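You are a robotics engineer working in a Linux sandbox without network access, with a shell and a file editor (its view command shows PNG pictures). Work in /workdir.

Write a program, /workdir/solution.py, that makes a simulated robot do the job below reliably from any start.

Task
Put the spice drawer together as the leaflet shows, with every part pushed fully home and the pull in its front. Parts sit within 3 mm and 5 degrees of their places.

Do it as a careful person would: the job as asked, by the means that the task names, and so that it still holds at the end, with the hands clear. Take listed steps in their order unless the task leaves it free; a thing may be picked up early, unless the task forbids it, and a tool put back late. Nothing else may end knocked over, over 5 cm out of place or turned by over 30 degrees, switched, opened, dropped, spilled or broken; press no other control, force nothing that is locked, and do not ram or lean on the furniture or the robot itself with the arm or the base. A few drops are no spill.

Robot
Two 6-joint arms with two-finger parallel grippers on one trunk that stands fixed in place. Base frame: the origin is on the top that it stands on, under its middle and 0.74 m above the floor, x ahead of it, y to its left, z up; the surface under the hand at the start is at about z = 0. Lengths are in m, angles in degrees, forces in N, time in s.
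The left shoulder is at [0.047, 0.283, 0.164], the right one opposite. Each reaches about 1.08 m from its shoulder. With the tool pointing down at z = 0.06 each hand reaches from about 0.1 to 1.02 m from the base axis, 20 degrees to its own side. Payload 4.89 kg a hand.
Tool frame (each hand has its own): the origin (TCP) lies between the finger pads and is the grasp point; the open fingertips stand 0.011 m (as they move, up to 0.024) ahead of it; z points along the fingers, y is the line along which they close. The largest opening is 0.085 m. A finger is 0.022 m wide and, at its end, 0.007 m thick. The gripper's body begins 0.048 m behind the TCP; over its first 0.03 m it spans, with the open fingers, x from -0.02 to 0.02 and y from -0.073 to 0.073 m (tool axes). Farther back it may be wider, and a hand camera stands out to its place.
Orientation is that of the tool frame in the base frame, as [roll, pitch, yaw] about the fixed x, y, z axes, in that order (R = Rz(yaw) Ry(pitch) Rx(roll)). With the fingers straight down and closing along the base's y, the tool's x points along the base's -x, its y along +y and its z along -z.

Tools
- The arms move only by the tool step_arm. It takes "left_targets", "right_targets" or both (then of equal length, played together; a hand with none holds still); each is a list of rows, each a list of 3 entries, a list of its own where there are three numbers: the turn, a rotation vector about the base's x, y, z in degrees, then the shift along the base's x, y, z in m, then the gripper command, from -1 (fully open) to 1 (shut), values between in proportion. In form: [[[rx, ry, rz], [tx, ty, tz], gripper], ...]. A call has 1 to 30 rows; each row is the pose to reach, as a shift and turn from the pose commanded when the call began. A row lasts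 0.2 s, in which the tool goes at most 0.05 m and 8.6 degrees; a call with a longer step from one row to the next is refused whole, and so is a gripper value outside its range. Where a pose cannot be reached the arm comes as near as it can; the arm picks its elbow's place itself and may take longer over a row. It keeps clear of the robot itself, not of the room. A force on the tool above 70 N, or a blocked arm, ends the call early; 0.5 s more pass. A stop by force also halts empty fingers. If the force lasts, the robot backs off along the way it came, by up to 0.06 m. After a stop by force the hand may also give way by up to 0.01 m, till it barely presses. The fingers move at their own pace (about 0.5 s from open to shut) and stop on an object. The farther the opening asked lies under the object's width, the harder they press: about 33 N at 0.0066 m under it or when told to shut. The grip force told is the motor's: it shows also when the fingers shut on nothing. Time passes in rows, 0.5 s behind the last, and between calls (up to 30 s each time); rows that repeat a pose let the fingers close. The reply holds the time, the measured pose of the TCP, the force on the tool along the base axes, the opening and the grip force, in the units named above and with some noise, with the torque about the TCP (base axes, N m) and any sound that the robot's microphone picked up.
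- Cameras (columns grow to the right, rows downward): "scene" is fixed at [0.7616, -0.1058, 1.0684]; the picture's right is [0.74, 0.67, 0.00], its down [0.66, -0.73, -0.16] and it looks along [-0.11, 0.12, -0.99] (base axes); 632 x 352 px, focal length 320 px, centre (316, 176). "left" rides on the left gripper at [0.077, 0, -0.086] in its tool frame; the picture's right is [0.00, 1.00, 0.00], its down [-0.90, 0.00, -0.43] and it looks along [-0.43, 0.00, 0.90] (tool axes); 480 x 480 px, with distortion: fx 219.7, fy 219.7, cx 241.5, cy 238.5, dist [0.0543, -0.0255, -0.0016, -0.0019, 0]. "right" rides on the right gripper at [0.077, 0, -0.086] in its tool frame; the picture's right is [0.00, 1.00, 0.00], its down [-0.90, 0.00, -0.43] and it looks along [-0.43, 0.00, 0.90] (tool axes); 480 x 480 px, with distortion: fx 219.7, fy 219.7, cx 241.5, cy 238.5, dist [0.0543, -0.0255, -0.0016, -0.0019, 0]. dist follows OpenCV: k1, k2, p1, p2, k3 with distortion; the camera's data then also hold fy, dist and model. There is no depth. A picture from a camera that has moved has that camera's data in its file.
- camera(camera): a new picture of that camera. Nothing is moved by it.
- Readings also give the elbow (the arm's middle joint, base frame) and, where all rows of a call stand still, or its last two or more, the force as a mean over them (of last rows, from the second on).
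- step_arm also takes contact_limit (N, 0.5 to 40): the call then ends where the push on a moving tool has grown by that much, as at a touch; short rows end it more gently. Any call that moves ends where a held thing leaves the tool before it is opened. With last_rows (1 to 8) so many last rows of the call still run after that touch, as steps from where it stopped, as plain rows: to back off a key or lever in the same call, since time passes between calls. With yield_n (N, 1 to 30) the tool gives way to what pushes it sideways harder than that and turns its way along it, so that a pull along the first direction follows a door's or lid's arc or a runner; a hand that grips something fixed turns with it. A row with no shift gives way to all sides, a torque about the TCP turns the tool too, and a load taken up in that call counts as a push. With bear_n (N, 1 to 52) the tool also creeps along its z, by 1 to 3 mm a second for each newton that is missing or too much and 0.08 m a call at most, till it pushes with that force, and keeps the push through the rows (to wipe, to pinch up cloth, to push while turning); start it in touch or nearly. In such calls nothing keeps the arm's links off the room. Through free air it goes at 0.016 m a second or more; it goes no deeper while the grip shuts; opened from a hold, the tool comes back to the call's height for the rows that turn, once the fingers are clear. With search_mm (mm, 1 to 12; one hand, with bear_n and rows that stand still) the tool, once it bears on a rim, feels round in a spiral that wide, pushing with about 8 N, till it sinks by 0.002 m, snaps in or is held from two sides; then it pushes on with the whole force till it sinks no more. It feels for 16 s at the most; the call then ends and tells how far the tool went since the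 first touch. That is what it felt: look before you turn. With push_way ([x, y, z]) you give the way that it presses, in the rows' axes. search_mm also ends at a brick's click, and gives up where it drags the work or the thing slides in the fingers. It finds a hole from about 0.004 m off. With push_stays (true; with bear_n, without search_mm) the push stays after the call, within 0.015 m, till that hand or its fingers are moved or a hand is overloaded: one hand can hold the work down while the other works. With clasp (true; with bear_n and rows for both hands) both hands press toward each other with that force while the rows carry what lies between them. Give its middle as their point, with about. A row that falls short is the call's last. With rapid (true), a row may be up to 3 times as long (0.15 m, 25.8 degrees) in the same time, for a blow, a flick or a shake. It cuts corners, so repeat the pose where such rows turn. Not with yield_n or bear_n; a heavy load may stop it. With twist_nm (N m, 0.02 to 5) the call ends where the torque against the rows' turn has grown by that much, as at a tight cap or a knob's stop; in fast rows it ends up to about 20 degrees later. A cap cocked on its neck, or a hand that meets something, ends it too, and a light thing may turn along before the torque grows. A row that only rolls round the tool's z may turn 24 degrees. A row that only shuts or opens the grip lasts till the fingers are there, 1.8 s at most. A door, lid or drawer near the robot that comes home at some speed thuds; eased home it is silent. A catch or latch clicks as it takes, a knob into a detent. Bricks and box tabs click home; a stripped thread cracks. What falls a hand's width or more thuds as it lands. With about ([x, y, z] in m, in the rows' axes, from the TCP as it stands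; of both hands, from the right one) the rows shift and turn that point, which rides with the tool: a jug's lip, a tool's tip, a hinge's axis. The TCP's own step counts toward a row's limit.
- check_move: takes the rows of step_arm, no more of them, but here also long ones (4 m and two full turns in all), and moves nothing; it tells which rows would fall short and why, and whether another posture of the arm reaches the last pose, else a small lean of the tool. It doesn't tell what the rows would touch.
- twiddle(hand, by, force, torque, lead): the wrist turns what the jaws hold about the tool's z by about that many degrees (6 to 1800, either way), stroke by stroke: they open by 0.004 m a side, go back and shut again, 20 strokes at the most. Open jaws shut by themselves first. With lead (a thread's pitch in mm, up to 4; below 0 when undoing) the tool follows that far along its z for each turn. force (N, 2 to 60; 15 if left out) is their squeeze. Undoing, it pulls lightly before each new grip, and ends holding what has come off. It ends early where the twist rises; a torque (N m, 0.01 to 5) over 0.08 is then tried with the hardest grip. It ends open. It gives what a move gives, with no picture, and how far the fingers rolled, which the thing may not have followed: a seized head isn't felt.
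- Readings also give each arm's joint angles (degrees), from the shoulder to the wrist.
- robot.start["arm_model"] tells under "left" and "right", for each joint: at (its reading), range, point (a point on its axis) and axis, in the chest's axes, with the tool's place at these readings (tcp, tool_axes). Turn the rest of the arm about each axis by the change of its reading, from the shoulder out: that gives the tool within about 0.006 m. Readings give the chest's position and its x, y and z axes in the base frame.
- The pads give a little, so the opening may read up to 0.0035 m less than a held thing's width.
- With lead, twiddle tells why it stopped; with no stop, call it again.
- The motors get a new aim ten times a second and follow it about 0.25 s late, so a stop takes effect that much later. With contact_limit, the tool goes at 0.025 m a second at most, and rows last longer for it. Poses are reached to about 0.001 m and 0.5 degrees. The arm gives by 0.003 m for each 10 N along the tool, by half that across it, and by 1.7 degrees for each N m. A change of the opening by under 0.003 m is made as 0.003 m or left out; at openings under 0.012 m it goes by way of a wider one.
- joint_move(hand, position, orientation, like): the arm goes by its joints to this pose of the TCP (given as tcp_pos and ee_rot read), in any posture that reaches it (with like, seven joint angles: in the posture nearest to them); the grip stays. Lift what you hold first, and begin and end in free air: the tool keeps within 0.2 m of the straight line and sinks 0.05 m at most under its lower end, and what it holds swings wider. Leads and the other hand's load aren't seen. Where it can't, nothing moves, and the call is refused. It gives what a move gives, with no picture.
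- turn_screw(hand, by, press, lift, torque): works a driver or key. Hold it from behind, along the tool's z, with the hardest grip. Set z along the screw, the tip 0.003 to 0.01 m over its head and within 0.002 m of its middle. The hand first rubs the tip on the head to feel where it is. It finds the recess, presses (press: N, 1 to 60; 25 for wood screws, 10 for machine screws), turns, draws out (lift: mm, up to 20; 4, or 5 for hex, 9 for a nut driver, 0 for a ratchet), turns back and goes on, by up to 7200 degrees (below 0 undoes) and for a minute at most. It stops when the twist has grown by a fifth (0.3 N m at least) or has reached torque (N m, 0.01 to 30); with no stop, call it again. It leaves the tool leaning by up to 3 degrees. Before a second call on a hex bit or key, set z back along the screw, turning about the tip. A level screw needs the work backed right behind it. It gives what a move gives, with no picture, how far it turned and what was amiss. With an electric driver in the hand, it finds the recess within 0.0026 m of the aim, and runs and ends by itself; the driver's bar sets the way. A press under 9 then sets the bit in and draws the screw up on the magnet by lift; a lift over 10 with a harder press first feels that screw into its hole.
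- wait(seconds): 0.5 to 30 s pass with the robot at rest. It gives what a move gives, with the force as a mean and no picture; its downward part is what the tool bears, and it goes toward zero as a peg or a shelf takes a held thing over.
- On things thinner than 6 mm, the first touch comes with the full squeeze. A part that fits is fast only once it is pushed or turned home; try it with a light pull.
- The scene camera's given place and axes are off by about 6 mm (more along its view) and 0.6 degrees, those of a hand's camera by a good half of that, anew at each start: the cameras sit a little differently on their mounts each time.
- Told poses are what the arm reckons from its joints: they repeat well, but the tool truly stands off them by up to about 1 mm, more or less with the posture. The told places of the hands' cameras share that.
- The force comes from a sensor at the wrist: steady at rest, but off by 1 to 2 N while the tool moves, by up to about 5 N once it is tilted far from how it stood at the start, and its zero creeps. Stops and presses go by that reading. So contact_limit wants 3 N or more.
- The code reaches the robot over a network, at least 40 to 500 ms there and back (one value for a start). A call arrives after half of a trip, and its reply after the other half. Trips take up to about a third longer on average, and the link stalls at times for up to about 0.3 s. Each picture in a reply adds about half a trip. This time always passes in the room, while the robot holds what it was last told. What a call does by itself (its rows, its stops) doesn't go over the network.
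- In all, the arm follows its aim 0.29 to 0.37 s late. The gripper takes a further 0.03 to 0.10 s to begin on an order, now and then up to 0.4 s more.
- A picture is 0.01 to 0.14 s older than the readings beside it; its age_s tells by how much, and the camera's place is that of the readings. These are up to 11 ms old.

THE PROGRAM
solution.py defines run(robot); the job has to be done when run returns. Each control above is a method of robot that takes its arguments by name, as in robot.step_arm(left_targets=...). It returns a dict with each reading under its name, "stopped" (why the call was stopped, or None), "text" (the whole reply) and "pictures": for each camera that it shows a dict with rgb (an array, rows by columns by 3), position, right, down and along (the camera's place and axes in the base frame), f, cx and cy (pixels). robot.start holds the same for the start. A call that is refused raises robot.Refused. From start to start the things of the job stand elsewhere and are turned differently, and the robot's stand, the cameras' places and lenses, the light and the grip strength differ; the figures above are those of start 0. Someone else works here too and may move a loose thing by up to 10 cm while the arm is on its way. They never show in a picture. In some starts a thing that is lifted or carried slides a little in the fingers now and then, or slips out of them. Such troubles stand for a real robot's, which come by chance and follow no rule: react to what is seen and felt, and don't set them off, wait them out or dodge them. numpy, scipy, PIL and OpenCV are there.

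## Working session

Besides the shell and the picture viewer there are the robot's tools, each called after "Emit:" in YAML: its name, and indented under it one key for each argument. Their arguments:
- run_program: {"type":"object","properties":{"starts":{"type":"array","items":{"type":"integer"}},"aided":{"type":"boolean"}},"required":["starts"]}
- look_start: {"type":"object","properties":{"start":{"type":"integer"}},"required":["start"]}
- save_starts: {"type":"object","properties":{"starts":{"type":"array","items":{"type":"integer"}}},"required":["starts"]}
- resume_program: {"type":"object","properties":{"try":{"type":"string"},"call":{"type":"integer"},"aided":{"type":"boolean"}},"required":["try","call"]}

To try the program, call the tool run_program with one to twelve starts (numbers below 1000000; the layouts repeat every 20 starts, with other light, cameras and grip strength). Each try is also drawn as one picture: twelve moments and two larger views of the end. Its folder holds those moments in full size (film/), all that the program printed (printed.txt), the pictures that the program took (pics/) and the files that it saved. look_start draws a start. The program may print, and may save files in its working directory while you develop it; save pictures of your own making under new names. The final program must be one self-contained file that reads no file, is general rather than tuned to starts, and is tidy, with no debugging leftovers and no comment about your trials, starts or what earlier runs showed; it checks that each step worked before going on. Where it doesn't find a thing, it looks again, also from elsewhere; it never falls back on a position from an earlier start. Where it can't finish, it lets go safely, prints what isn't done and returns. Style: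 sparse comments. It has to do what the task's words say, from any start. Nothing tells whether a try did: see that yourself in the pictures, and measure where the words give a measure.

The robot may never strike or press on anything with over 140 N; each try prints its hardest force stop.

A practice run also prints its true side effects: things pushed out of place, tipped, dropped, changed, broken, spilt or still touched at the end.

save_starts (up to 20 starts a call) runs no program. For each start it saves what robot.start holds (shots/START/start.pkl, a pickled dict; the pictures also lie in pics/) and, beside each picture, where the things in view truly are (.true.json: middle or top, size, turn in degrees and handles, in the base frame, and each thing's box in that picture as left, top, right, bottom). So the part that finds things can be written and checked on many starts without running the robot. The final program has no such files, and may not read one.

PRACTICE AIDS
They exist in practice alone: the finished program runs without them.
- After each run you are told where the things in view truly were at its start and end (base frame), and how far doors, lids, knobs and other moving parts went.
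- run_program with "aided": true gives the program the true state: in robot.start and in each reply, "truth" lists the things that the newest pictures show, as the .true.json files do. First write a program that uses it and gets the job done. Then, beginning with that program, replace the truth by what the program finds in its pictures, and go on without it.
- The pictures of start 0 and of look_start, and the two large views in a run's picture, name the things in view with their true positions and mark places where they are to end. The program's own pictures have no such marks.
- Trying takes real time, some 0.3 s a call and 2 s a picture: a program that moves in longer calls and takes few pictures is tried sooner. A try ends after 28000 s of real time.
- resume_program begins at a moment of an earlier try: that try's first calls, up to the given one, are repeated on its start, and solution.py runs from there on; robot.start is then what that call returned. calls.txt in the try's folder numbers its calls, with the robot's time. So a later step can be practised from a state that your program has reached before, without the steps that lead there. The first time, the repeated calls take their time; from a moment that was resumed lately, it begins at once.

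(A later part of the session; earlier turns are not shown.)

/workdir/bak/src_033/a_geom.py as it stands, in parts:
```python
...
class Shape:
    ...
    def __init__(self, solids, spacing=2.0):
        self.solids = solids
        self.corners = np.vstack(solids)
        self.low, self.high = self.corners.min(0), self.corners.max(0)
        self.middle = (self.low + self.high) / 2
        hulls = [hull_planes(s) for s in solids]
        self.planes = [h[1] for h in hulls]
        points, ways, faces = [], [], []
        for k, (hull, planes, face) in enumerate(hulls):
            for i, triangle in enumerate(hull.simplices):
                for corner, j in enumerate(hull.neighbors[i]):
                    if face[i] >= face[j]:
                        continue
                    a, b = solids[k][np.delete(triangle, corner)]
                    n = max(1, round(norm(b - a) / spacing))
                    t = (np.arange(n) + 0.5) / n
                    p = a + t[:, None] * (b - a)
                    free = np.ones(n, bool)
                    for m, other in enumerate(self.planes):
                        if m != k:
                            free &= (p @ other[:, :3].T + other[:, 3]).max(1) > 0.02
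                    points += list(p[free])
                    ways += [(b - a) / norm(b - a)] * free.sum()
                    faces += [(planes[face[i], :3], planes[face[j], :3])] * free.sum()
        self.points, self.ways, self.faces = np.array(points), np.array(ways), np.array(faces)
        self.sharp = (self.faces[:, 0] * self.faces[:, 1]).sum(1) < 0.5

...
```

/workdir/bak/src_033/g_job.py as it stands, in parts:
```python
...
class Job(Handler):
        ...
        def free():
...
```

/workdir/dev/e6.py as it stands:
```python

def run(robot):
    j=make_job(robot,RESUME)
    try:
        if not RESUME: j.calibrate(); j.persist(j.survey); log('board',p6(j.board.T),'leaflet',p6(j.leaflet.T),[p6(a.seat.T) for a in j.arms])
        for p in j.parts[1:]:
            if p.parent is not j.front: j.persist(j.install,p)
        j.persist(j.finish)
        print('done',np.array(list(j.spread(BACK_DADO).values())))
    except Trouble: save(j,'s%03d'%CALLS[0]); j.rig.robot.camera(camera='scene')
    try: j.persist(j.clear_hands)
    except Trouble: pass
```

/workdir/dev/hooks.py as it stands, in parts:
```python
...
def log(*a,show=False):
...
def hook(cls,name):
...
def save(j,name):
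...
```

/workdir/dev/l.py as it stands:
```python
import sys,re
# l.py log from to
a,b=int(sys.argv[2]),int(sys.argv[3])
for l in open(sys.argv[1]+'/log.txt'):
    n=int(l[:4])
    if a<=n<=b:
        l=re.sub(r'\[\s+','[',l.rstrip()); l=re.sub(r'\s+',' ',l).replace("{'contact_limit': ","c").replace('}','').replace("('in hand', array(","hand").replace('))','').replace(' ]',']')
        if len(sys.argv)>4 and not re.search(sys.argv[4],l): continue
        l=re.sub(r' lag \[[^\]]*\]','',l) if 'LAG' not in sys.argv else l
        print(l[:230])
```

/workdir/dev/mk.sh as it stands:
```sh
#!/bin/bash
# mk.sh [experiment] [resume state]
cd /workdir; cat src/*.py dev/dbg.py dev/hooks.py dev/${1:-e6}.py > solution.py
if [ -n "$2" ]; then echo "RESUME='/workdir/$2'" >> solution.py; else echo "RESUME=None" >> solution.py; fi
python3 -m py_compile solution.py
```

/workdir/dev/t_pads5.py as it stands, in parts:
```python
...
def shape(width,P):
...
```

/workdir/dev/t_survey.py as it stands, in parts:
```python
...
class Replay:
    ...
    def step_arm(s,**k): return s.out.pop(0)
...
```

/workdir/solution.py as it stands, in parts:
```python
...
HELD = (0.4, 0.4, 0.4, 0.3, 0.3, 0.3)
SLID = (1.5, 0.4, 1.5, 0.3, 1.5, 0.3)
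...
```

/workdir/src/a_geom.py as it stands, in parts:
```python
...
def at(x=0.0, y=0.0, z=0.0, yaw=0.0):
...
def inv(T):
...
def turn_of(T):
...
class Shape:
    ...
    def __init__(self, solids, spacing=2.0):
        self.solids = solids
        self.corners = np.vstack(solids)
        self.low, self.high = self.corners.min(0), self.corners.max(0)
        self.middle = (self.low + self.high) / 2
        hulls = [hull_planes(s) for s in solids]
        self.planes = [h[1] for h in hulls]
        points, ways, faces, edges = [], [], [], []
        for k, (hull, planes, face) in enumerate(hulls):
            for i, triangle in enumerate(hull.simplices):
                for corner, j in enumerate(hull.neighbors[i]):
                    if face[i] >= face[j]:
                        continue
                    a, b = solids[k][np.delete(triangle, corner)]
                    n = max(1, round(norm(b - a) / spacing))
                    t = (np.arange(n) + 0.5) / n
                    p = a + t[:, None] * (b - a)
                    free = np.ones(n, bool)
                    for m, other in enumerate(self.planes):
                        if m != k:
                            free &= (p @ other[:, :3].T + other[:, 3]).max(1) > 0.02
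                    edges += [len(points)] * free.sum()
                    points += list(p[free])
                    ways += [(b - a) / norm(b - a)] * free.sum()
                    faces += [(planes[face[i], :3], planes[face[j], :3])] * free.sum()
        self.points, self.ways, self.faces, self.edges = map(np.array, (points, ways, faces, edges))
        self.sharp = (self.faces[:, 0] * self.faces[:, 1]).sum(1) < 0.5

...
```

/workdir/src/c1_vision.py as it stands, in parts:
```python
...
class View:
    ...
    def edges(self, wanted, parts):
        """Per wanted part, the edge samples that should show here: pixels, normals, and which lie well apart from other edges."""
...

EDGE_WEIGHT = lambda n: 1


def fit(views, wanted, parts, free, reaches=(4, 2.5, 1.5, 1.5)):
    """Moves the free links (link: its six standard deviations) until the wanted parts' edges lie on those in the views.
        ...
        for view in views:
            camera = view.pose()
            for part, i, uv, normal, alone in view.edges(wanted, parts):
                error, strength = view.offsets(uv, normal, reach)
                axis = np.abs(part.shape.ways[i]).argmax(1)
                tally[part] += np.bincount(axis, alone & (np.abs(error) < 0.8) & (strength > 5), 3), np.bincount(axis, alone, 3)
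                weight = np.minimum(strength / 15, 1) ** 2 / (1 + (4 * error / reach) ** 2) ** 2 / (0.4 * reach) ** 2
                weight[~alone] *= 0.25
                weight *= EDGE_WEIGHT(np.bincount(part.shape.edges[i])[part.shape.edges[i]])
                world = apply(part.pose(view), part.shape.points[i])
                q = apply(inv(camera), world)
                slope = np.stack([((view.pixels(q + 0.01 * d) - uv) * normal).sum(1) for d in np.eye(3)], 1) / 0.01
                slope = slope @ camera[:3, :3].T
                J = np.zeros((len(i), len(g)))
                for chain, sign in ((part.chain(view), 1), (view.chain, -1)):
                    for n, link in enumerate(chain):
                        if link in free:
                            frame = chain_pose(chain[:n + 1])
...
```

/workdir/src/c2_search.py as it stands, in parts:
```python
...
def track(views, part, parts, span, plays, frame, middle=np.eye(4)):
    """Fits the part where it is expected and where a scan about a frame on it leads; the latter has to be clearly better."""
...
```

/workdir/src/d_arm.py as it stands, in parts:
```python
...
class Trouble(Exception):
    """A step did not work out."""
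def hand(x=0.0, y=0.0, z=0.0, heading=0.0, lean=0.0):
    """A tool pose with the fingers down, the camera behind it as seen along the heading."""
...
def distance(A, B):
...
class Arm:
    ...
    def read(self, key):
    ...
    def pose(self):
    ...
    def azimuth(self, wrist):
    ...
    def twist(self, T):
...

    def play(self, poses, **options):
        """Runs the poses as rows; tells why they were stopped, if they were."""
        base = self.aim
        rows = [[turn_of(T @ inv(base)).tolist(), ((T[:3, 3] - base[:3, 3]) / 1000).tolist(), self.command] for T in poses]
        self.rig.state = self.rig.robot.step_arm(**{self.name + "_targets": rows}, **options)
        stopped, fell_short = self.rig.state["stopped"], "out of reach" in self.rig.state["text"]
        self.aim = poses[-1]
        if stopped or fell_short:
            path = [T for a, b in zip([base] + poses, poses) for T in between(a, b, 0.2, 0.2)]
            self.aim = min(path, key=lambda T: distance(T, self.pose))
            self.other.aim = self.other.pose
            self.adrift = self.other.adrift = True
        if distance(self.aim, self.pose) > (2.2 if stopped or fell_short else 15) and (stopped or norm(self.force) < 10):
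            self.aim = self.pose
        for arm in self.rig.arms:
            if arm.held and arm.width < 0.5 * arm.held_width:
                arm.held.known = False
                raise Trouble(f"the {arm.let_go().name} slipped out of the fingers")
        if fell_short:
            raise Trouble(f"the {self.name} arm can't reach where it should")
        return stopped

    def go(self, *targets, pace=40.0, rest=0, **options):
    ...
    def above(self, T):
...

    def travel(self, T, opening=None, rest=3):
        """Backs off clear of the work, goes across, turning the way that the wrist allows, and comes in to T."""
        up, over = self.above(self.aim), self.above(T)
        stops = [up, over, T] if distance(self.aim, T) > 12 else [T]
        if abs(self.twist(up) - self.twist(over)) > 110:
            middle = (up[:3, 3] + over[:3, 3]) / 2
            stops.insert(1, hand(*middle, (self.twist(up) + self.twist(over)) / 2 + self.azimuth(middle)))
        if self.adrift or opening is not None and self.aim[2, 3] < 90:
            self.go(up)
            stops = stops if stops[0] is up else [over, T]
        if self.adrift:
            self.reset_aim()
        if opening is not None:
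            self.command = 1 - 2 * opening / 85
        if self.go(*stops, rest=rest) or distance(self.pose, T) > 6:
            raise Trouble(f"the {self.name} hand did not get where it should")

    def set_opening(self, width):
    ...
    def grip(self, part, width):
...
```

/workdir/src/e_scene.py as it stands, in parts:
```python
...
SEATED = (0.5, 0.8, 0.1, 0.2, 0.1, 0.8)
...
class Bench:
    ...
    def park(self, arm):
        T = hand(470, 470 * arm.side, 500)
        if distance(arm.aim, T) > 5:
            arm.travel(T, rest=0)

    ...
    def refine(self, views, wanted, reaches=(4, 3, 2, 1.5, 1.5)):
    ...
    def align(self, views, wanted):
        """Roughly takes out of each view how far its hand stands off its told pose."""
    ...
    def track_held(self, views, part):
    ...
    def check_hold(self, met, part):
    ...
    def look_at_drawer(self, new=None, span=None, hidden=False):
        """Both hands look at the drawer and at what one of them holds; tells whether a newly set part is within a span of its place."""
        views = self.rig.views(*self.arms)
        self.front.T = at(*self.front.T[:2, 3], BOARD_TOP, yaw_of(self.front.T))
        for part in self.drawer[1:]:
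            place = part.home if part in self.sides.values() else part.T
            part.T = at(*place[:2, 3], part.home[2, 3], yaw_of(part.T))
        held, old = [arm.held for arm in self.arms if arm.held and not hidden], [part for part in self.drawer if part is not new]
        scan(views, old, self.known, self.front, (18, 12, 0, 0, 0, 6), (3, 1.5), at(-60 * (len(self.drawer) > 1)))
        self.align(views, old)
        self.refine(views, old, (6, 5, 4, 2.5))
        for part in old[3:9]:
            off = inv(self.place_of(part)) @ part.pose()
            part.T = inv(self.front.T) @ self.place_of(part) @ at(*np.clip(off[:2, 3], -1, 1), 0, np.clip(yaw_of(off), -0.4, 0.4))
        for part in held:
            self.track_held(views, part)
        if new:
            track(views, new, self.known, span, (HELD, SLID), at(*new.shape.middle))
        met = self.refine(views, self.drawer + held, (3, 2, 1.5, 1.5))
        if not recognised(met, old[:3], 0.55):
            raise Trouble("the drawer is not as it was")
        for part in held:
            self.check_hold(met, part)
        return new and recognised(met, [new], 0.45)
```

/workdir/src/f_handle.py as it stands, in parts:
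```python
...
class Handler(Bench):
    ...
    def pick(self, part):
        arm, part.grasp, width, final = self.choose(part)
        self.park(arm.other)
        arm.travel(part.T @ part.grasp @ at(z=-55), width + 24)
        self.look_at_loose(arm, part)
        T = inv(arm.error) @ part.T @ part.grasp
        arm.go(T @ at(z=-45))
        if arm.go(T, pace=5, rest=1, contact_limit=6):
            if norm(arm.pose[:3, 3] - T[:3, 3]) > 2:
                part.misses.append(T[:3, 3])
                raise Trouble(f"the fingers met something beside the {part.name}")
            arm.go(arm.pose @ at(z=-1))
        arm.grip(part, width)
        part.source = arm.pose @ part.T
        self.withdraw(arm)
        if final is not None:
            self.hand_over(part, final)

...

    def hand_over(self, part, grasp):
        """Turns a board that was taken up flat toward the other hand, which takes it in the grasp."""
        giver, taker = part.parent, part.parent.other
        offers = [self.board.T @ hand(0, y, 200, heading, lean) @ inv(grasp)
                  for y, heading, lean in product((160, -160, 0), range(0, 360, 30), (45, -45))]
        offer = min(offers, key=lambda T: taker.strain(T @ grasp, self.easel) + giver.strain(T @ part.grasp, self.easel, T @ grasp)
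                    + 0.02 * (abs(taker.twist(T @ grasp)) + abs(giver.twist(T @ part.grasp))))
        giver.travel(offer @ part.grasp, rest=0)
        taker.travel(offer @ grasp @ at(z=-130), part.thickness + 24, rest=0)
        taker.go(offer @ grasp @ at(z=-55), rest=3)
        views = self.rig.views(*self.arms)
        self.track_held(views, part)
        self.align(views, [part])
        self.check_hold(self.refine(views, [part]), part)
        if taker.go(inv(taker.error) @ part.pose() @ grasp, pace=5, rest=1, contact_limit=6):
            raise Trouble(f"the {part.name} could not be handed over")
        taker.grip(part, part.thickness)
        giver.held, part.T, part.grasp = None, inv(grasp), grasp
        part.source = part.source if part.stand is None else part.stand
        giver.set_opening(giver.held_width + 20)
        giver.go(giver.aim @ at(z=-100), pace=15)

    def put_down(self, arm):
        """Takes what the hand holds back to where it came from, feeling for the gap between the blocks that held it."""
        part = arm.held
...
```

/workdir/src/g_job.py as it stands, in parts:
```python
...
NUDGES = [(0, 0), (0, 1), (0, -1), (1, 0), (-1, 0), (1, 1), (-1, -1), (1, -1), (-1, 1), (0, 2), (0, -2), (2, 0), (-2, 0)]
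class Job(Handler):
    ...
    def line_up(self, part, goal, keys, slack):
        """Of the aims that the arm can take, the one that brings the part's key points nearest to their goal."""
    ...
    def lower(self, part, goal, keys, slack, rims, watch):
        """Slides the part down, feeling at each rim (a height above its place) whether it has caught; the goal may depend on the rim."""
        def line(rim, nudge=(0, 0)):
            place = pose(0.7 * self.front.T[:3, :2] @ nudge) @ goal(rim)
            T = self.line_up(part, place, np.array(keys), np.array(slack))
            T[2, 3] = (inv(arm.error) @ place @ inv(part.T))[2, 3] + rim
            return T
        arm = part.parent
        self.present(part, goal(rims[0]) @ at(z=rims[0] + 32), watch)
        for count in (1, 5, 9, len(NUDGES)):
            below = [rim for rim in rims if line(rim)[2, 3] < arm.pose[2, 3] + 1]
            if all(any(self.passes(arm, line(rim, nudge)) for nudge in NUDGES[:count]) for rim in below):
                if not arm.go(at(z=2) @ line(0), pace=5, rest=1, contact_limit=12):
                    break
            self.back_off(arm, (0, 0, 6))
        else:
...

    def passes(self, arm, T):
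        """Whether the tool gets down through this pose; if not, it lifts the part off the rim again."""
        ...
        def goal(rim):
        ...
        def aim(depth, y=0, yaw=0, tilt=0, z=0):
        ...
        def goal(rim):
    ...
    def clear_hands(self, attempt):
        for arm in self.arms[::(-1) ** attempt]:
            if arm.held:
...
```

```bash
cd /workdir; cp -r src bak/src_035; python3 - <<'E'
import re
def sub(f,a,b,n=1):
    s=open(f).read(); assert s.count(a)>=1,(f,a); open(f,'w').write(s.replace(a,b))
sub('src/c1_vision.py',"EDGE_WEIGHT = lambda n: 1\n\n\n","")
sub('src/c1_vision.py',"                weight *= EDGE_WEIGHT(np.bincount(part.shape.edges[i])[part.shape.edges[i]])\n","")
sub('src/a_geom.py',"points, ways, faces, edges = [], [], [], []","points, ways, faces = [], [], []")
sub('src/a_geom.py',"                    edges += [len(points)] * free.sum()\n","")
sub('src/a_geom.py',"self.points, self.ways, self.faces, self.edges = map(np.array, (points, ways, faces, edges))","self.points, self.ways, self.faces = map(np.array, (points, ways, faces))")
sub('src/e_scene.py',"hand(470, 470 * arm.side, 500)","hand(330, 240 * arm.side, 640)")
sub('src/e_scene.py',"track(views, new, self.known, span, (HELD, SLID), at(*new.shape.middle))",
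 "plays = (HELD, SLID) if span[2] else (SEATED, np.where(span, 1.5, SEATED))\n            track(views, new, self.known, span, plays, at(*new.shape.middle))")
sub('src/d_arm.py','''    def play(self, poses, **options):
        """Runs the poses as rows; tells why they were stopped, if they were."""
        base = self.aim
        rows = [[turn_of(T @ inv(base)).tolist(), ((T[:3, 3] - base[:3, 3]) / 1000).tolist(), self.command] for T in poses]
        self.rig.state = self.rig.robot.step_arm(**{self.name + "_targets": rows}, **options)
''','''    def rows(self, poses):
        return {self.name + "_targets": [[turn_of(T @ inv(self.aim)).tolist(), ((T - self.aim)[:3, 3] / 1000).tolist(), self.command] for T in poses]}

    def play(self, poses, **options):
        """Runs the poses as rows; tells why they were stopped, if they were."""
        base = self.aim
        self.rig.state = self.rig.robot.step_arm(**self.rows(poses), **options)
''')
sub('src/d_arm.py','''    def travel(self, T, opening=None, rest=3):
        """Backs off clear of the work, goes across, turning the way that the wrist allows, and comes in to T."""
        up, over = self.above(self.aim), self.above(T)
        stops = [up, over, T] if distance(self.aim, T) > 12 else [T]
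        if abs(self.twist(up) - self.twist(over)) > 110:
            middle = (up[:3, 3] + over[:3, 3]) / 2
            stops.insert(1, hand(*middle, (self.twist(up) + self.twist(over)) / 2 + self.azimuth(middle)))
        if self.adrift or opening is not None and self.aim[2, 3] < 90:
            self.go(up)
            stops = stops if stops[0] is up else [over, T]
''','''    def route(self, T):
        """Backs off clear of the work, goes across, turning the way that the wrist allows, and comes in to T."""
        up, over = self.above(self.aim), self.above(T)
        middle, twists = (up + over)[:3, 3] / 2, (self.twist(up), self.twist(over))
        return [up] + [hand(*middle, np.mean(twists) + self.azimuth(middle))] * int(np.ptp(twists) > 110) + [over, T]

    def travel(self, T, opening=None, rest=3):
        stops = self.route(T)
        if self.adrift or opening is not None and self.aim[2, 3] < 90:
            self.go(stops[0])
        elif distance(self.aim, T) < 12:
            stops = [T]
''')
sub('src/g_job.py','''        def line(rim, nudge=(0, 0)):
            place = pose(0.7 * self.front.T[:3, :2] @ nudge) @ goal(rim)
            T = self.line_up(part, place, np.array(keys), np.array(slack))
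            T[2, 3] = (inv(arm.error) @ place @ inv(part.T))[2, 3] + rim
            return T
        arm = part.parent
''','''        def line(rim, nudge=(0, 0)):
            place = pose(0.7 * self.front.T[:3, :2] @ (offset + nudge)) @ goal(rim)
            T = self.line_up(part, place, np.array(keys), np.array(slack))
            T[2, 3] = (inv(arm.error) @ place @ inv(part.T))[2, 3] + rim
            return T

        def enters(rim, nudges):
            for nudge in nudges:
                if self.passes(arm, line(rim, nudge)):
                    offset[:] += nudge
                    return True
        arm, offset = part.parent, np.zeros(2)
''')
sub('src/g_job.py',"if all(any(self.passes(arm, line(rim, nudge)) for nudge in NUDGES[:count]) for rim in below):","if all(enters(rim, NUDGES[:count]) for rim in below):")
sub('src/g_job.py',"for arm in self.arms[::(-1) ** attempt]:","for arm in sorted(self.arms[::(-1) ** attempt], key=lambda arm: bool(arm.held)):")
E
cat > dev/e10.py <<'E'
exec(open('/workdir/dev/e6.py').read())
@hook(Job,'hand_over')
def _(old,j,part,grasp):
    giver,taker=part.parent,part.parent.other
    save(j,'s%03d'%CALLS[0])
    offers=[(j.board.T@hand(x,y,z,heading,lean)@inv(grasp),(x,y,z,heading,lean)) for x,y,z,heading,lean in product((0,100),(160,-160,0),(200,300),range(0,360,30),(45,-45))]
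    def strain(T):
        return giver.strain(T@part.grasp,j.easel)+max(taker.strain(T@grasp@at(z=z),j.easel,T@part.grasp) for z in (-130,0))+0.02*(abs(taker.twist(T@grasp))+abs(giver.twist(T@part.grasp)))
    offers.sort(key=lambda o:strain(o[0]))
    for k,(T,name) in enumerate(offers[:40]):
        first=giver.route(T@part.grasp); second=taker.route(T@grasp@at(z=-130))+[T@grasp]
        r=j.rig.robot.check_move(**giver.rows(first+first[-1:]*len(second)),**taker.rows([taker.aim]*len(first)+second))
        if k<2: print(list(r.keys()), r['stopped'])
        log(name,'%.1f'%strain(T),r['text'][:300].replace('\n','/'),show=k<3)
    raise SystemExit
E
dev/mk.sh e10 runs/035_start72/s030.pkl
```

```text
(no output)
```

Emit:
resume_program:
  try: "035_start72"
  call: 30
  aided: true

```text
start 72: the program ran to its end; ended at 201 s after 70 calls; force stops 0; side effects: drawer right is still touched; picture: runs/036_start72/film.png
truly, at the start (base frame, m): left drawer side middle [0.471, -0.115, 0.035], turned 90.0 degrees; right drawer side middle [0.471, 0.205, 0.035], turned 90.0 degrees; cedar bottom slat middle [0.405, -0.255, 0.021], turned 93.0 degrees; cedar bottom slat middle [0.49, -0.255, 0.021], turned 88.0 degrees; cedar bottom slat middle [0.575, -0.255, 0.021], turned 92.0 degrees; ash drawer back middle [0.39, 0.335, 0.035], turned 90.0 degrees; long cherry divider middle [0.45, 0.345, 0.027], turned 90.0 degrees; short cherry divider middle [0.51, 0.335, 0.027], turned 90.0 degrees; turned beech pull middle [0.599, 0.301, 0.022], turned 90.0 degrees; spice drawer leaflet middle [0.182, 0.109, 0.133], turned 96.0 degrees; walnut drawer front middle [0.564, 0.045, 0.038], turned 90.0 degrees; spice drawer kit board middle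 [0.5, 0.045, 0.011], turned 90.0 degrees
truly, at the end (base frame, m): left drawer side middle [0.471, -0.115, 0.035], turned 90.0 degrees; right drawer side middle [0.473, 0.233, 0.033], turned -90.0 degrees; cedar bottom slat middle [0.405, -0.255, 0.021], turned 93.0 degrees; cedar bottom slat middle [0.49, -0.255, 0.021], turned 88.0 degrees; cedar bottom slat middle [0.575, -0.255, 0.021], turned 92.0 degrees; ash drawer back middle [0.39, 0.335, 0.035], turned 90.0 degrees; long cherry divider middle [0.45, 0.345, 0.027], turned 90.0 degrees; short cherry divider middle [0.51, 0.335, 0.027], turned 90.0 degrees; turned beech pull middle [0.599, 0.301, 0.022], turned 91.0 degrees; spice drawer kit board middle [0.5, 0.045, 0.011], turned 90.0 degrees; spice drawer leaflet middle [0.22, 0.117, 0.133], turned 87.0 degrees; walnut drawer front middle [0.564, 0.045, 0.038], turned 90.0 degrees
['stopped', 'text', 'every row is in reach', 'truth', 'pictures'] None
  61   190 (0, -160, 200, 270, -45) 3.1 every row is in reach
['stopped', 'text', 'every row is in reach', 'truth', 'pictures'] None
  62   190 (0, -160, 300, 240, -45) 4.1 every row is in reach
  63   190 (0, -160, 200, 240, -45) 4.1 every row is in reach
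```

```bash
cd /workdir; python3 dev/l.py runs/036_start72 30 200 | grep -v search | cut -c1-250 | tail -62
```

```text
 34 99 r 1 at [513.4 137.6 150.1] F [0. 0.8 -0.3] M [-0.09 0.02 -0.01] w 0.0
 36 104 r 19 at [329.6 -239.7 639.5] F [0. 0.6 -0.3] M [-0.09 0.04 -0.01] w 0.0
 37 109 l 18 at [498.6 293.8 175.3] F [-0.8 -0.3 0.1] M [0.05 -0.12 0.01] w 85.3
 39 114 l 17 at [489. 294.2 174.9] F [-0.1 -0.2 -0.1] M [0.03 -0.03 0.] w 85.3
 41 117 l 10 at [509.8 113.7 150.4] F [-0.8 0.5 -1.6] M [-0.2 -0.12 0.05] w 85.3
 43 122 l 17 at [500.4 173.7 175.] F [0.3 0. 0.2] M [-0.01 0.03 -0.01] w 85.3
 45 126 l 15 at [330. 240.2 640.1] F [-0.5 -0.4 -0.3] M [0.07 -0.06 0.01] w 85.3
 46 130 r 18 at [501.1 -205.9 175.2] F [0. 0.4 0.6] M [-0.07 0. 0.02] w 0.0
 48 135 r 17 at [490.7 -205.8 174.5] F [0.1 0.1 0.4] M [-0.02 0.01 0.] w 0.0
 50 138 r 10 at [509.5 -26. 149.7] F [-0.6 0.2 -0.3] M [-0.02 -0.08 -0.03] w 0.0
 52 143 r 17 at [500.4 -86. 175.1] F [-0.3 0.6 -0.3] M [-0.08 -0.02 0.] w 0.0
 53 143 CHOOSE right side left [-132. -16.53 26. -0. 127.28 127.28] 52.0 True strain 1
 54 177 r 15 at [329.8 -240.4 640.2] F [-0.1 0.3 -0.3] M [-0.05 0.01 0.] w 0.0
 55 182 l 19 at [424.1 240.2 88.5] F [0.2 -0.4 0.9] M [0.09 0.01 -0.01] w 76.3
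 56 182 look 9 right side 0.80/457
 56 182 right side [56.75 163.65 19.7 -96.39 -0.09 0.22]
 57 184 l 1 at [424.4 240.4 78.1] F [-0.2 -0.4 -0.6] M [0.05 -0.04 0.02] w 76.3
 58 187 l 11 c6 at [424.1 234.7 32.9] F [0.3 -0.1 -0.5] M [0.01 0.02 0.02] w 76.3
 59 188 l 1 at [424.2 234.8 33.2] F [-0.3 -0.2 0.5] M [0.04 -0.06 0.01] w 52.1
 60 188 TRUE right drawer side [473. 233. 33.] yaw -90.0 tilt 97
 60 190 l 2 at [424.2 235. 49.] F [0.1 -0.1 -1.2] M [0. 0.04 -0.03] w 52.1 part [-2.44 106.47 26.85 -96.35 -0.09 0.21]
 60 190 SAVED s060
 61 190 (0, -160, 200, 270, -45) 3.1 every row is in reach
 62 190 (0, -160, 300, 240, -45) 4.1 every row is in reach
 63 190 (0, -160, 200, 240, -45) 4.1 every row is in reach
 64 190 (100, -160, 200, 240, -45) 4.2 every row is in reach
 65 190 (0, 0, 300, 240, -45) 4.7 every row is in reach
 66 190 (0, 0, 200, 240, -45) 4.7 every row is in reach
 67 190 (0, -160, 300, 210, -45) 5.2 every row is in reach
 68 190 (0, -160, 200, 210, -45) 5.2 every row is in reach
 69 190 (100, -160, 300, 210, -45) 5.3 every row is in reach
 70 190 (0, 0, 300, 210, -45) 6.0 every row is in reach
 71 190 (0, 0, 200, 210, -45) 9.6 every row is in reach
 72 190 (100, -160, 200, 210, -45) 14.9 every row is in reach
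 73 190 (100, 0, 300, 210, -45) 19.0 every row is in reach
 74 190 (0, 0, 300, 150, -45) 24.6 every row is in reach
 75 190 (0, 0, 200, 150, -45) 31.7 every row is in reach
 76 190 (0, 160, 300, 90, -45) 32.8 right hand would fall short: row 5, 6, 7 (row 5: the arm would meet the other arm; short by 0.098 m and 18.0 degrees; no clear posture reaches the last pose from here; it does with the tool turn
 77 190 (100, 0, 200, 210, -45) 33.0 every row is in reach
 78 190 (0, 160, 200, 90, -45) 35.3 right hand would fall short: row 5, 6, 7 (row 5: the arm would meet the other arm; short by 0.154 m and 27.0 degrees; no clear posture reaches the last pose from here; it does with the tool turn
 79 190 (0, 0, 300, 120, -45) 37.4 every row is in reach
 80 190 (0, 0, 200, 120, -45) 39.8 every row is in reach
 81 190 (0, 0, 200, 90, -45) 40.8 right hand would fall short: row 5, 6, 7 (row 5: the arm would meet the other arm; short by 0.037 m and 8.0 degrees; another posture of the arm reaches the last pose)
 82 190 (0, 160, 300, 180, -45) 43.7 right hand would fall short: row 7, 8, 9 (row 7: joint 6 at its end (1 is at the shoulder); short by 0.024 m and 28.0 degrees; another posture of the arm reaches the last pose)
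 83 190 (0, 160, 300, 120, -45) 45.4 every row is in reach
 84 190 (0, 0, 300, 90, -45) 46.7 right hand would fall short: row 5, 6 (row 5: the arm would meet the other arm; short by 0.004 m and 1.0 degrees; another posture of the arm reaches the last pose)
 85 190 (0, 160, 300, 150, -45) 47.2 every row is in reach
 86 190 (0, 160, 200, 120, -45) 49.1 every row is in reach
 87 190 (0, 160, 200, 180, -45) 52.1 right hand would fall short: row 7, 8, 9 (row 7: joint 6 at its end (1 is at the shoulder); short by 0.027 m and 28.0 degrees; another posture of the arm reaches the last pose)
 88 190 (0, 160, 200, 150, -45) 53.1 every row is in reach
 89 190 (0, -160, 200, 120, -45) 54.3 every row is in reach
 90 190 (100, 160, 300, 120, -45) 56.8 every row is in reach
 91 190 (100, 160, 200, 90, -45) 57.0 right hand would fall short: row 5, 6, 7 (row 5: the arm would meet the other arm; short by 0.139 m and 23.0 degrees; no clear posture reaches the last pose from here; it does with the tool tu
 92 190 (100, 160, 200, 120, -45) 57.2 every row is in reach
 93 190 (100, 160, 200, 150, -45) 58.4 every row is in reach
 94 190 (100, 160, 300, 150, -45) 59.2 every row is in reach
 95 190 (100, 0, 300, 150, -45) 59.5 every row is in reach
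 96 190 (100, 0, 200, 120, -45) 59.7 every row is in reach
 97 190 (100, 160, 300, 180, -45) 61.1 right hand would fall short: row 7, 8, 9 (row 7: joint 3 at its end (1 is at the shoulder); short by 0.162 m and 173.0 degrees; another posture of the arm reaches the last pose)
 98 190 (100, -160, 300, 150, -45) 62.0 every row is in reach
 99 190 (100, -160, 200, 150, -45) 62.0 every row is in reach
 100 190 (100, 0, 200, 150, -45) 62.5 every row is in reach
```

```bash
cd /workdir; python3 - <<'E'
s=open('src/f_handle.py').read()
a=s.index('    def hand_over(self'); b=s.index('    def put_down(self')
s=s[:a]+'''    def meeting(self, part, grasp):
        """A pose in the air at which one hand can hold the part and the other can get to the grasp."""
        def strain(T):
            gives, takes = T @ part.grasp, T @ grasp
            return (giver.strain(gives, self.easel) + max(taker.strain(takes @ at(z=z), self.easel, gives) for z in (-130, 0))
                    + 0.02 * (abs(taker.twist(takes)) + abs(giver.twist(gives))))
        giver, taker = part.parent, part.parent.other
        offers = [self.board.T @ hand(*place, heading, lean) @ inv(grasp)
                  for *place, heading, lean in product((0, 100), (160, -160, 0), (200, 300), range(0, 360, 30), (45, -45))]
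        for T in sorted(offers, key=strain)[:20]:
            first, second = giver.route(T @ part.grasp), taker.route(T @ grasp @ at(z=-130)) + [T @ grasp]
            reply = self.rig.robot.check_move(**giver.rows(first + first[-1:] * len(second)), **taker.rows([taker.aim] * len(first) + second))
            if "fall short" not in reply["text"]:
                return T
        raise Trouble(f"the hands can't meet with the {part.name}")

    def hand_over(self, part, grasp):
        """Turns a board that was taken up flat toward the other hand, which takes it in the grasp."""
        giver, taker = part.parent, part.parent.other
        offer = self.meeting(part, grasp)
        giver.travel(offer @ part.grasp, rest=0)
        taker.travel(offer @ grasp @ at(z=-130), part.thickness + 24, rest=0)
        try:
            taker.go(offer @ grasp @ at(z=-55), rest=3)
            views = self.rig.views(*self.arms)
            self.track_held(views, part)
            self.align(views, [part])
            self.check_hold(self.refine(views, [part]), part)
            if taker.go(inv(taker.error) @ part.pose() @ grasp, pace=5, rest=1, contact_limit=6):
                raise Trouble(f"the {part.name} could not be handed over")
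            taker.grip(part, part.thickness)
        except Trouble:
            taker.go(offer @ grasp @ at(z=-130), pace=15)
            raise
        giver.held, part.T, part.grasp = None, inv(grasp), grasp
        part.source = part.source if part.stand is None else part.stand
        giver.set_opening(giver.held_width + 20)
        giver.go(giver.aim @ at(z=-100), pace=15)

'''+s[b:]
open('src/f_handle.py','w').write(s)
E
cat > dev/e11.py <<'E'
exec(open('/workdir/dev/e6.py').read())
STOP='first slat'
@hook(Job,'install')
def _(old,j,part,attempt):
    if part.name==STOP: raise SystemExit
    old(j,part,attempt)
E
dev/mk.sh e11 runs/036_start72/s060.pkl; cp runs/036_start72/s030.pkl /tmp/s030.pkl; dev/mk.sh e11 runs/036_start72/s030.pkl
```

```text
(no output)
```

Emit:
resume_program:
  try: "035_start72"
  call: 30
  aided: true

```text
start 72: the program ran to its end; ended at 421 s after 117 calls; force stops 0; side effects: none; picture: runs/037_start72/film.png
truly, at the start (base frame, m): left drawer side middle [0.471, -0.115, 0.035], turned 90.0 degrees; right drawer side middle [0.471, 0.205, 0.035], turned 90.0 degrees; cedar bottom slat middle [0.405, -0.255, 0.021], turned 93.0 degrees; cedar bottom slat middle [0.49, -0.255, 0.021], turned 88.0 degrees; cedar bottom slat middle [0.575, -0.255, 0.021], turned 92.0 degrees; ash drawer back middle [0.39, 0.335, 0.035], turned 90.0 degrees; long cherry divider middle [0.45, 0.345, 0.027], turned 90.0 degrees; short cherry divider middle [0.51, 0.335, 0.027], turned 90.0 degrees; turned beech pull middle [0.599, 0.301, 0.022], turned 90.0 degrees; spice drawer leaflet middle [0.182, 0.109, 0.133], turned 96.0 degrees; walnut drawer front middle [0.564, 0.045, 0.038], turned 90.0 degrees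; spice drawer kit board middle [0.5, 0.045, 0.011], turned 90.0 degrees
truly, at the end (base frame, m): left drawer side middle [0.476, -0.012, 0.035], turned 90.0 degrees; right drawer side middle [0.474, 0.102, 0.035], turned 90.0 degrees; cedar bottom slat middle [0.405, -0.255, 0.021], turned 93.0 degrees; cedar bottom slat middle [0.49, -0.255, 0.021], turned 88.0 degrees; cedar bottom slat middle [0.575, -0.255, 0.021], turned 92.0 degrees; ash drawer back middle [0.39, 0.335, 0.035], turned 90.0 degrees; long cherry divider middle [0.45, 0.345, 0.027], turned 90.0 degrees; short cherry divider middle [0.51, 0.335, 0.027], turned 90.0 degrees; turned beech pull middle [0.599, 0.301, 0.022], turned 92.0 degrees; walnut drawer front middle [0.563, 0.045, 0.038], turned 90.0 degrees; spice drawer kit board middle [0.5, 0.045, 0.011], turned 90.0 degrees; spice drawer leaflet middle [0.22, 0.117, 0.133], turned 87.0 degrees
  55   177 TROUBLE the right side is no longer where it was
```

```bash
cd /workdir; python3 dev/l.py runs/037_start72 50 105 | grep -v -E "^ ?[0-9]+ [0-9]+ [lr] 1[0-9] at" | cut -c1-200 | head -70
```

```text
 50 135 TRUE right drawer side [467. -14. 130.] yaw 90.0 tilt 31
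 52 138 TRUE right drawer side [499. -128. 151.] yaw 180.0 tilt 8
 53 143 search right side 0.63 [187. -66.27 8.13 -27.64 -29.36 87.09] mid [672.99 -104.99 27.42]
 53 143 CHOOSE right side right [-43. 0. 42. -0. 180. 0.] 10 False strain 0
 54 143 TRUE right drawer side [500. -140. 81.] yaw 179.0 tilt 22
 55 177 look 9 right side 0.35/205
 55 177 right side [183.44 -49.12 8.3 -27.31 -29.71 87.35]
 55 177 TROUBLE the right side is no longer where it was
 55 177 SAVED s055
 55 177 INSTALL right side 1
 73 220 search right side 0.54 [190.01 -155.91 5.62 -29.02 -27.71 86.43] mid [674.57 -193.71 27.21]
 79 267 NEAR leaflet -3 link 1 row 9/11 (end -3) [590. 76. 66. -0. 179.32 -15.69]
 81 272 NEAR leaflet 2 link 1 row 1/19 (end 11) [590. 81. 94. -0. 179.32 -15.69]
 91 294 search right side 0.83 [1.06 -100.2 86.23 16.62 -16.73 88.15] mid [500.53 -142.79 80.14]
 91 294 CHOOSE right side right [-43. 0. 42. -0. 180. -0.] 10 False strain 0
 92 327 r 8 at [501.1 -130.8 161.] F [-0.3 0.6 0.3] M [-0.12 -0.05 0.] w 33.5
 93 327 look 26 right side 0.92/202
 93 327 right side [1.23 -99.84 86.36 16.61 -16.78 88.09]
 94 328 r 1 at [501.7 -126.2 152.] F [0. 0. -0.1] M [-0.02 0. 0.03] w 33.5
 95 331 r 11 c6 at [501.9 -109. 110.] F [-0.3 0.2 0.4] M [-0.08 -0.02 0.] w 33.5
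 96 332 r 1 at [502. -109.1 110.1] F [0.1 0.1 0.4] M [-0.07 -0.02 0.] w 9.9
 97 332 TRUE right drawer side [501. -142. 96.] yaw 180.0 tilt 21
 97 334 r 2 at [501.7 -109.1 125.8] F [-0.6 0.8 -1.1] M [-0.08 -0.07 -0.02] w 9.9 part [-58.44 -157.35 93.29 16.67 -16.83 88.12]
 99 342 NEAR leaflet -9 link 1 row 15/17 (end -9) [450. 234. 207. -0. 169.14 -61.56]
 101 342 look 27 front 0.95/349 | right side 0.82/349
 101 342 front [64.74 -0.47 9.08 -0.02 -0.01 0.1]
 101 342 right side hand[0.35, -0.78, 0.72, 0.24, 0.63, -0.14]
 102 342 TRUE right drawer side [474. 103. 95.] yaw 89.0 tilt 0
 102 347 r 10 c5 at [516.2 102.1 111.1] F [-0.6 0.2 0.1] M [-0.04 -0.1 0.02] w 9.9 part [-1.6 0.21 60.13 -0.11 -0.05 -0.66]
 103 348 r 5 c5 at [516.1 102.2 106.5] F [0.3 0.6 0.3] M [-0.08 0.04 0.02] w 9.9 part [-1.7 0.31 55.53 -0.11 -0.05 -0.66]
 104 350 r 2 at [516.2 102.1 109.9] F [0.2 0.5 -0.9] M [-0.1 0.02 0.] w 9.9 part [-1.6 0.21 58.93 -0.11 -0.05 -0.66]
 105 351 r 3 at [516. 102. 116.] F [-0.5 0.2 -0.9] M [-0.05 -0.07 -0.01] w 9.9 part [-1.79 0.1 65.03 -0.11 -0.05 -0.66]
```

```bash
cd /workdir; python3 dev/l.py runs/037_start72 0 54 | cut -c1-200 | head -50;  python3 dev/l.py runs/036_start72 0 36 | cut -c1-200 | head -20; ls runs/037_start72/pics | head -20
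```

```text
 0 0 TRUE cedar bottom slat [490. -255. 21.] yaw 88.0 tilt 0
 0 0 TRUE cedar bottom slat [575. -255. 21.] yaw 92.0 tilt 0
 30 93 SAVED s030
 30 93 INSTALL right side 0
 31 94 l 1 at [470.4 469.6 499.5] F [0.3 -0.3 0.2] M [0.05 0.04 0.] w 85.3
 33 98 NEAR leaflet -38 link 1 row 1/10 (end 43) [470. 470. 500. 0. 180. 0.]
 33 98 l 10 at [329.8 240.3 639.6] F [-0.4 -0.1 -0.8] M [0.02 -0.06 -0.01] w 85.3
 34 99 r 1 at [514. 101.8 141.] F [0.2 0.6 -0.2] M [-0.07 0.03 0.] w 9.9
 36 100 TRUE right drawer side [288. -240. 621.] yaw 90.0 tilt 4
 36 105 r 19 at [329.5 -240. 640.1] F [0.2 0.8 -0.8] M [-0.14 0.05 0.] w 9.9
 37 109 l 18 at [498.7 294.1 175.] F [0.1 -0.2 -0.2] M [0.01 0.01 0.] w 85.3
 39 114 l 17 at [489. 293.8 174.5] F [0. -0.3 0.3] M [0.03 0.01 -0.01] w 85.3
 41 117 l 10 at [510. 114.3 149.9] F [-0.4 0.1 -0.5] M [-0.05 -0.05 0.03] w 85.3
 43 122 l 17 at [500.4 174.1 175.1] F [0.2 -1.1 0.3] M [0.14 0.01 0.01] w 85.3
 45 126 l 15 at [329.4 240.1 639.8] F [0.4 0.2 0.] M [-0.02 0.07 0.] w 85.3
 46 126 TRUE right drawer side [500. -164. 152.] yaw 0.0 tilt 8
 46 130 r 18 at [500.7 -206.3 175.1] F [-1. 0.5 -0.3] M [-0.12 -0.13 0.01] w 9.9
 48 130 TRUE right drawer side [449. -206. 152.] yaw 90.0 tilt 9
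 48 135 r 17 at [491. -206.4 175.] F [-0.1 0.7 -0.1] M [-0.1 -0.01 -0.01] w 9.9
 50 135 TRUE right drawer side [467. -14. 130.] yaw 90.0 tilt 31
 50 138 r 10 at [509.6 -26. 150.1] F [-0.3 -0.1 -0.9] M [-0.01 -0.07 -0.01] w 9.9
 52 138 TRUE right drawer side [499. -128. 151.] yaw 180.0 tilt 8
 52 143 r 17 at [499.5 -86. 174.5] F [0.3 1. -0.6] M [-0.11 0.07 0.02] w 9.9
 53 143 search right side 0.63 [187. -66.27 8.13 -27.64 -29.36 87.09] mid [672.99 -104.99 27.42]
 53 143 CHOOSE right side right [-43. 0. 42. -0. 180. 0.] 10 False strain 0
 54 143 TRUE right drawer side [500. -140. 81.] yaw 179.0 tilt 22
 54 177 r 12 at [629.8 -66.5 84.7] F [-2.6 0.4 -0.9] M [-0.05 -0.31 -0.04] w 33.5
 0 0 TRUE cedar bottom slat [490. -255. 21.] yaw 88.0 tilt 0
 0 0 TRUE cedar bottom slat [575. -255. 21.] yaw 92.0 tilt 0
 30 93 SAVED s030
 30 93 INSTALL right side 0
 31 94 l 1 at [469.5 469.8 499.7] F [-0.3 0.3 -0.8] M [-0.03 -0.03 0.] w 85.3
 33 98 NEAR leaflet -38 link 1 row 1/10 (end 43) [470. 470. 500. 0. 180. 0.]
 33 98 l 10 at [329.4 239.9 640.5] F [-0.4 -0.6 0.4] M [0.09 -0.05 0.] w 85.3
 34 99 r 1 at [513.4 137.6 150.1] F [0. 0.8 -0.3] M [-0.09 0.02 -0.01] w 0.0
 36 104 r 19 at [329.6 -239.7 639.5] F [0. 0.6 -0.3] M [-0.09 0.04 -0.01] w 0.0
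052_left.json
052_left.png
055_left.json
055_left.png
057_left.json
057_left.png
060_left.json
060_left.png
064_right.json
064_right.png
066_right.json
066_right.png
069_right.json
069_right.png
071_right.json
071_right.png
074_right.json
074_right.png
078_left.json
078_left.png
```

View /workdir/runs/037_start72/film.png

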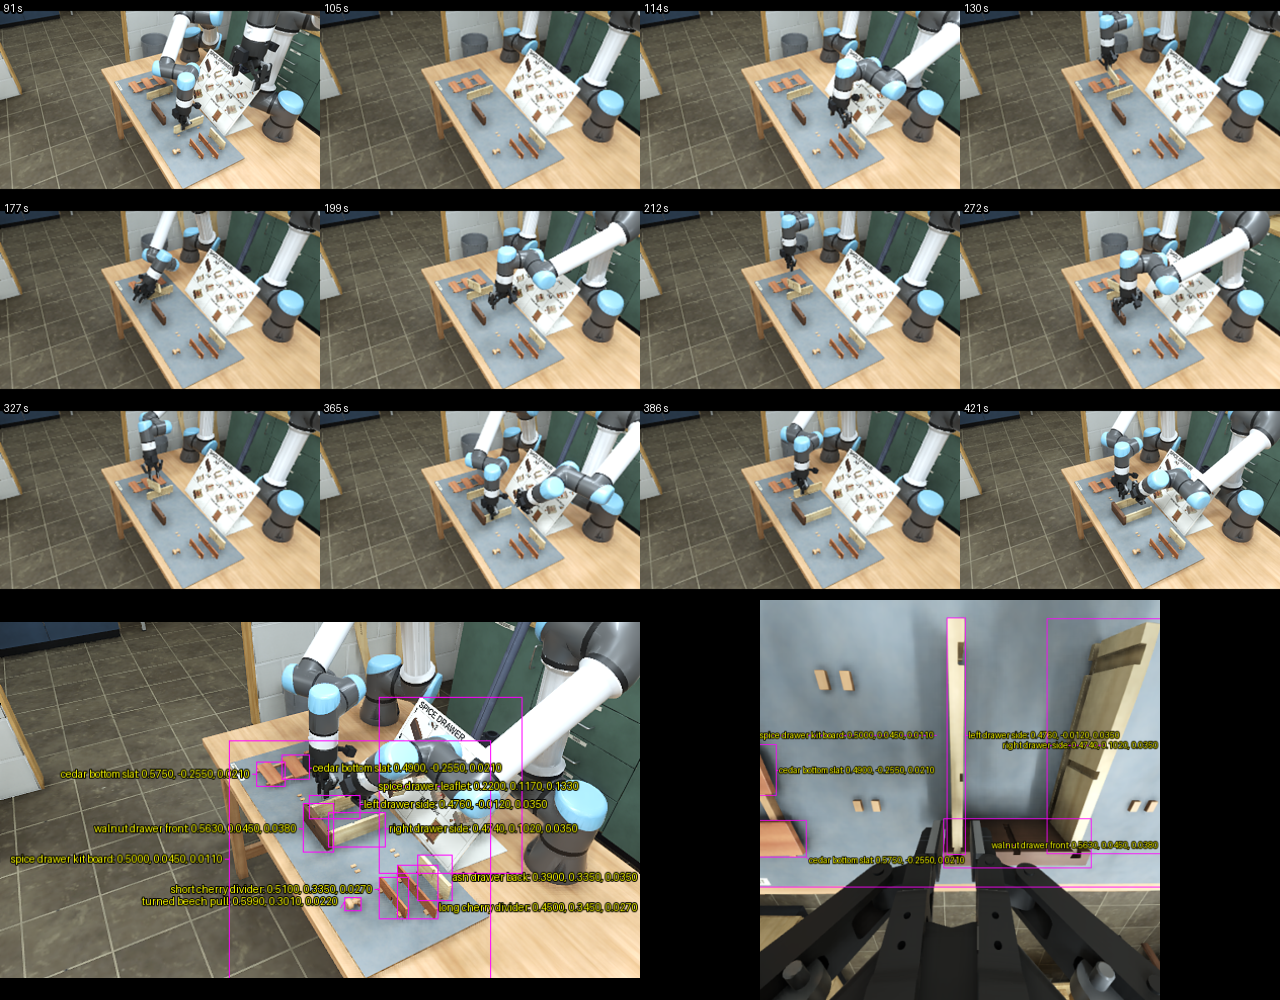

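```bash
cd /workdir; dev/mk.sh e6
```

```text
(no output)
```

Emit:
run_program:
  starts: [86,92,104,87]
  aided: true

```text
start 86: the program ran to its end; ended at 688 s after 297 calls; force stops 0; side effects: none; picture: runs/038_start86/film.png
truly, at the start (base frame, m): left drawer side middle [0.52, -0.137, 0.035], turned 135.0 degrees; right drawer side middle [0.294, 0.089, 0.035], turned 135.0 degrees; cedar bottom slat middle [0.573, -0.283, 0.021], turned 138.0 degrees; cedar bottom slat middle [0.633, -0.223, 0.021], turned 133.0 degrees; cedar bottom slat middle [0.693, -0.163, 0.021], turned 137.0 degrees; ash drawer back middle [0.145, 0.124, 0.035], turned 135.0 degrees; long cherry divider middle [0.18, 0.173, 0.027], turned 135.0 degrees; short cherry divider middle [0.23, 0.209, 0.027], turned 135.0 degrees; turned beech pull middle [0.317, 0.248, 0.022], turned 135.0 degrees; walnut drawer front middle [0.473, 0.042, 0.038], turned 135.0 degrees; spice drawer kit board middle [0.428, -0.004, 0.011], turned 135.0 degrees; spice drawer leaflet middle [0.207, -0.239, 0.133], turned 126.0 degrees
truly, at the end (base frame, m): left drawer side middle [0.454, -0.059, 0.035], turned 134.0 degrees; right drawer side middle [0.375, 0.024, 0.035], turned 133.0 degrees; cedar bottom slat middle [0.384, -0.046, 0.017], turned -47.0 degrees; cedar bottom slat middle [0.454, 0.021, 0.017], turned -47.0 degrees; cedar bottom slat middle [0.419, -0.012, 0.017], turned 133.0 degrees; ash drawer back middle [0.363, -0.066, 0.035], turned 133.0 degrees; long cherry divider middle [0.419, -0.013, 0.038], turned -136.0 degrees; short cherry divider middle [0.419, -0.013, 0.038], turned -47.0 degrees; turned beech pull middle [0.491, 0.055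, 0.04], turned 134.0 degrees
done [-0.02  0.69]

start 92: the program ran to its end; ended at 612 s after 273 calls; force stops 0; side effects: none; picture: runs/038_start92/film.png
truly, at the start (base frame, m): left drawer side middle [0.471, -0.115, 0.035], turned 90.0 degrees; right drawer side middle [0.471, 0.205, 0.035], turned 90.0 degrees; cedar bottom slat middle [0.405, -0.255, 0.021], turned 93.0 degrees; cedar bottom slat middle [0.49, -0.255, 0.021], turned 88.0 degrees; cedar bottom slat middle [0.575, -0.255, 0.021], turned 92.0 degrees; ash drawer back middle [0.39, 0.335, 0.035], turned 90.0 degrees; long cherry divider middle [0.45, 0.345, 0.027], turned 90.0 degrees; short cherry divider middle [0.51, 0.335, 0.027], turned 90.0 degrees; turned beech pull middle [0.599, 0.301, 0.022], turned 90.0 degrees; walnut drawer front middle [0.564, 0.045, 0.038], turned 90.0 degrees; spice drawer kit board middle [0.5, 0.045, 0.011], turned 90.0 degrees; spice drawer leaflet middle [0.182, 0.109, 0.133], turned 96.0 degrees
truly, at the end (base frame, m): left drawer side middle [0.481, -0.014, 0.035], turned 92.0 degrees; right drawer side middle [0.477, 0.1, 0.035], turned 92.0 degrees; cedar bottom slat middle [0.533, 0.045, 0.017], turned 92.0 degrees; cedar bottom slat middle [0.485, 0.043, 0.017], turned 92.0 degrees; cedar bottom slat middle [0.437, 0.042, 0.017], turned 92.0 degrees; ash drawer back middle [0.408, 0.04, 0.035], turned 92.0 degrees; long cherry divider middle [0.485, 0.043, 0.038], turned 2.0 degrees; short cherry divider middle [0.485, 0.043, 0.038], turned 92.0 degrees; turned beech pull middle [0.583, 0.047, 0.04], turned 95.0 degrees
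done [0.19 0.23]

start 104: the program ran to its end; ended at 636 s after 288 calls; force stops 0; side effects: none; picture: runs/038_start104/film.png
truly, at the start (base frame, m): left drawer side middle [0.521, -0.215, 0.035], turned 90.0 degrees; right drawer side middle [0.521, 0.105, 0.035], turned 90.0 degrees; cedar bottom slat middle [0.455, -0.355, 0.021], turned 93.0 degrees; cedar bottom slat middle [0.54, -0.355, 0.021], turned 88.0 degrees; cedar bottom slat middle [0.625, -0.355, 0.021], turned 92.0 degrees; ash drawer back middle [0.44, 0.235, 0.035], turned 90.0 degrees; long cherry divider middle [0.5, 0.245, 0.027], turned 90.0 degrees; short cherry divider middle [0.56, 0.235, 0.027], turned 90.0 degrees; turned beech pull middle [0.649, 0.201, 0.022], turned 90.0 degrees; walnut drawer front middle [0.614, -0.055, 0.038], turned 90.0 degrees; spice drawer kit board middle [0.55, -0.055, 0.011], turned 90.0 degrees; spice drawer leaflet middle [0.204, 0.025, 0.133], turned 93.0 degrees
truly, at the end (base frame, m): left drawer side middle [0.534, -0.11, 0.035], turned 90.0 degrees; right drawer side middle [0.534, 0.004, 0.035], turned 90.0 degrees; cedar bottom slat middle [0.492, -0.053, 0.017], turned -90.0 degrees; cedar bottom slat middle [0.589, -0.053, 0.017], turned -90.0 degrees; cedar bottom slat middle [0.541, -0.053, 0.017], turned -90.0 degrees; ash drawer back middle [0.463, -0.053, 0.035], turned 90.0 degrees; long cherry divider middle [0.54, -0.053, 0.038], turned -180.0 degrees; short cherry divider middle [0.54, -0.053, 0.038], turned 90.0 degrees; turned beech pull middle [0.639, -0.053, 0.04], turned 91.0 degrees
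done [0.68 0.11]

start 87: the program ran to its end; ended at 870 s after 343 calls; force stops 0; side effects: none; picture: runs/038_start87/film.png
truly, at the start (base frame, m): left drawer side middle [0.521, -0.115, 0.035], turned 90.0 degrees; right drawer side middle [0.521, 0.205, 0.035], turned 90.0 degrees; cedar bottom slat middle [0.455, -0.255, 0.021], turned 93.0 degrees; cedar bottom slat middle [0.54, -0.255, 0.021], turned 88.0 degrees; cedar bottom slat middle [0.625, -0.255, 0.021], turned 92.0 degrees; ash drawer back middle [0.44, 0.335, 0.035], turned 90.0 degrees; long cherry divider middle [0.5, 0.345, 0.027], turned 90.0 degrees; short cherry divider middle [0.56, 0.335, 0.027], turned 90.0 degrees; turned beech pull middle [0.649, 0.301, 0.022], turned 90.0 degrees; walnut drawer front middle [0.614, 0.045, 0.038], turned 90.0 degrees; spice drawer kit board middle [0.55, 0.045, 0.011], turned 90.0 degrees
truly, at the end (base frame, m): left drawer side middle [0.524, -0.011, 0.035], turned 89.0 degrees; right drawer side middle [0.527, 0.103, 0.035], turned 89.0 degrees; cedar bottom slat middle [0.532, 0.046, 0.017], turned 88.0 degrees; cedar bottom slat middle [0.58, 0.045, 0.017], turned 88.0 degrees; cedar bottom slat middle [0.484, 0.047, 0.017], turned 88.0 degrees; ash drawer back middle [0.455, 0.049, 0.035], turned 88.0 degrees; long cherry divider middle [0.532, 0.046, 0.038], turned -2.0 degrees; short cherry divider middle [0.532, 0.047, 0.038], turned -92.0 degrees; turned beech pull middle [0.63, 0.044, 0.04], turned 89.0 degrees
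 191   452 TROUBLE the long divider slipped out of the fingers
 247   612 TROUBLE the short divider slipped out of the fingers
done [-0.51  0.97]
```

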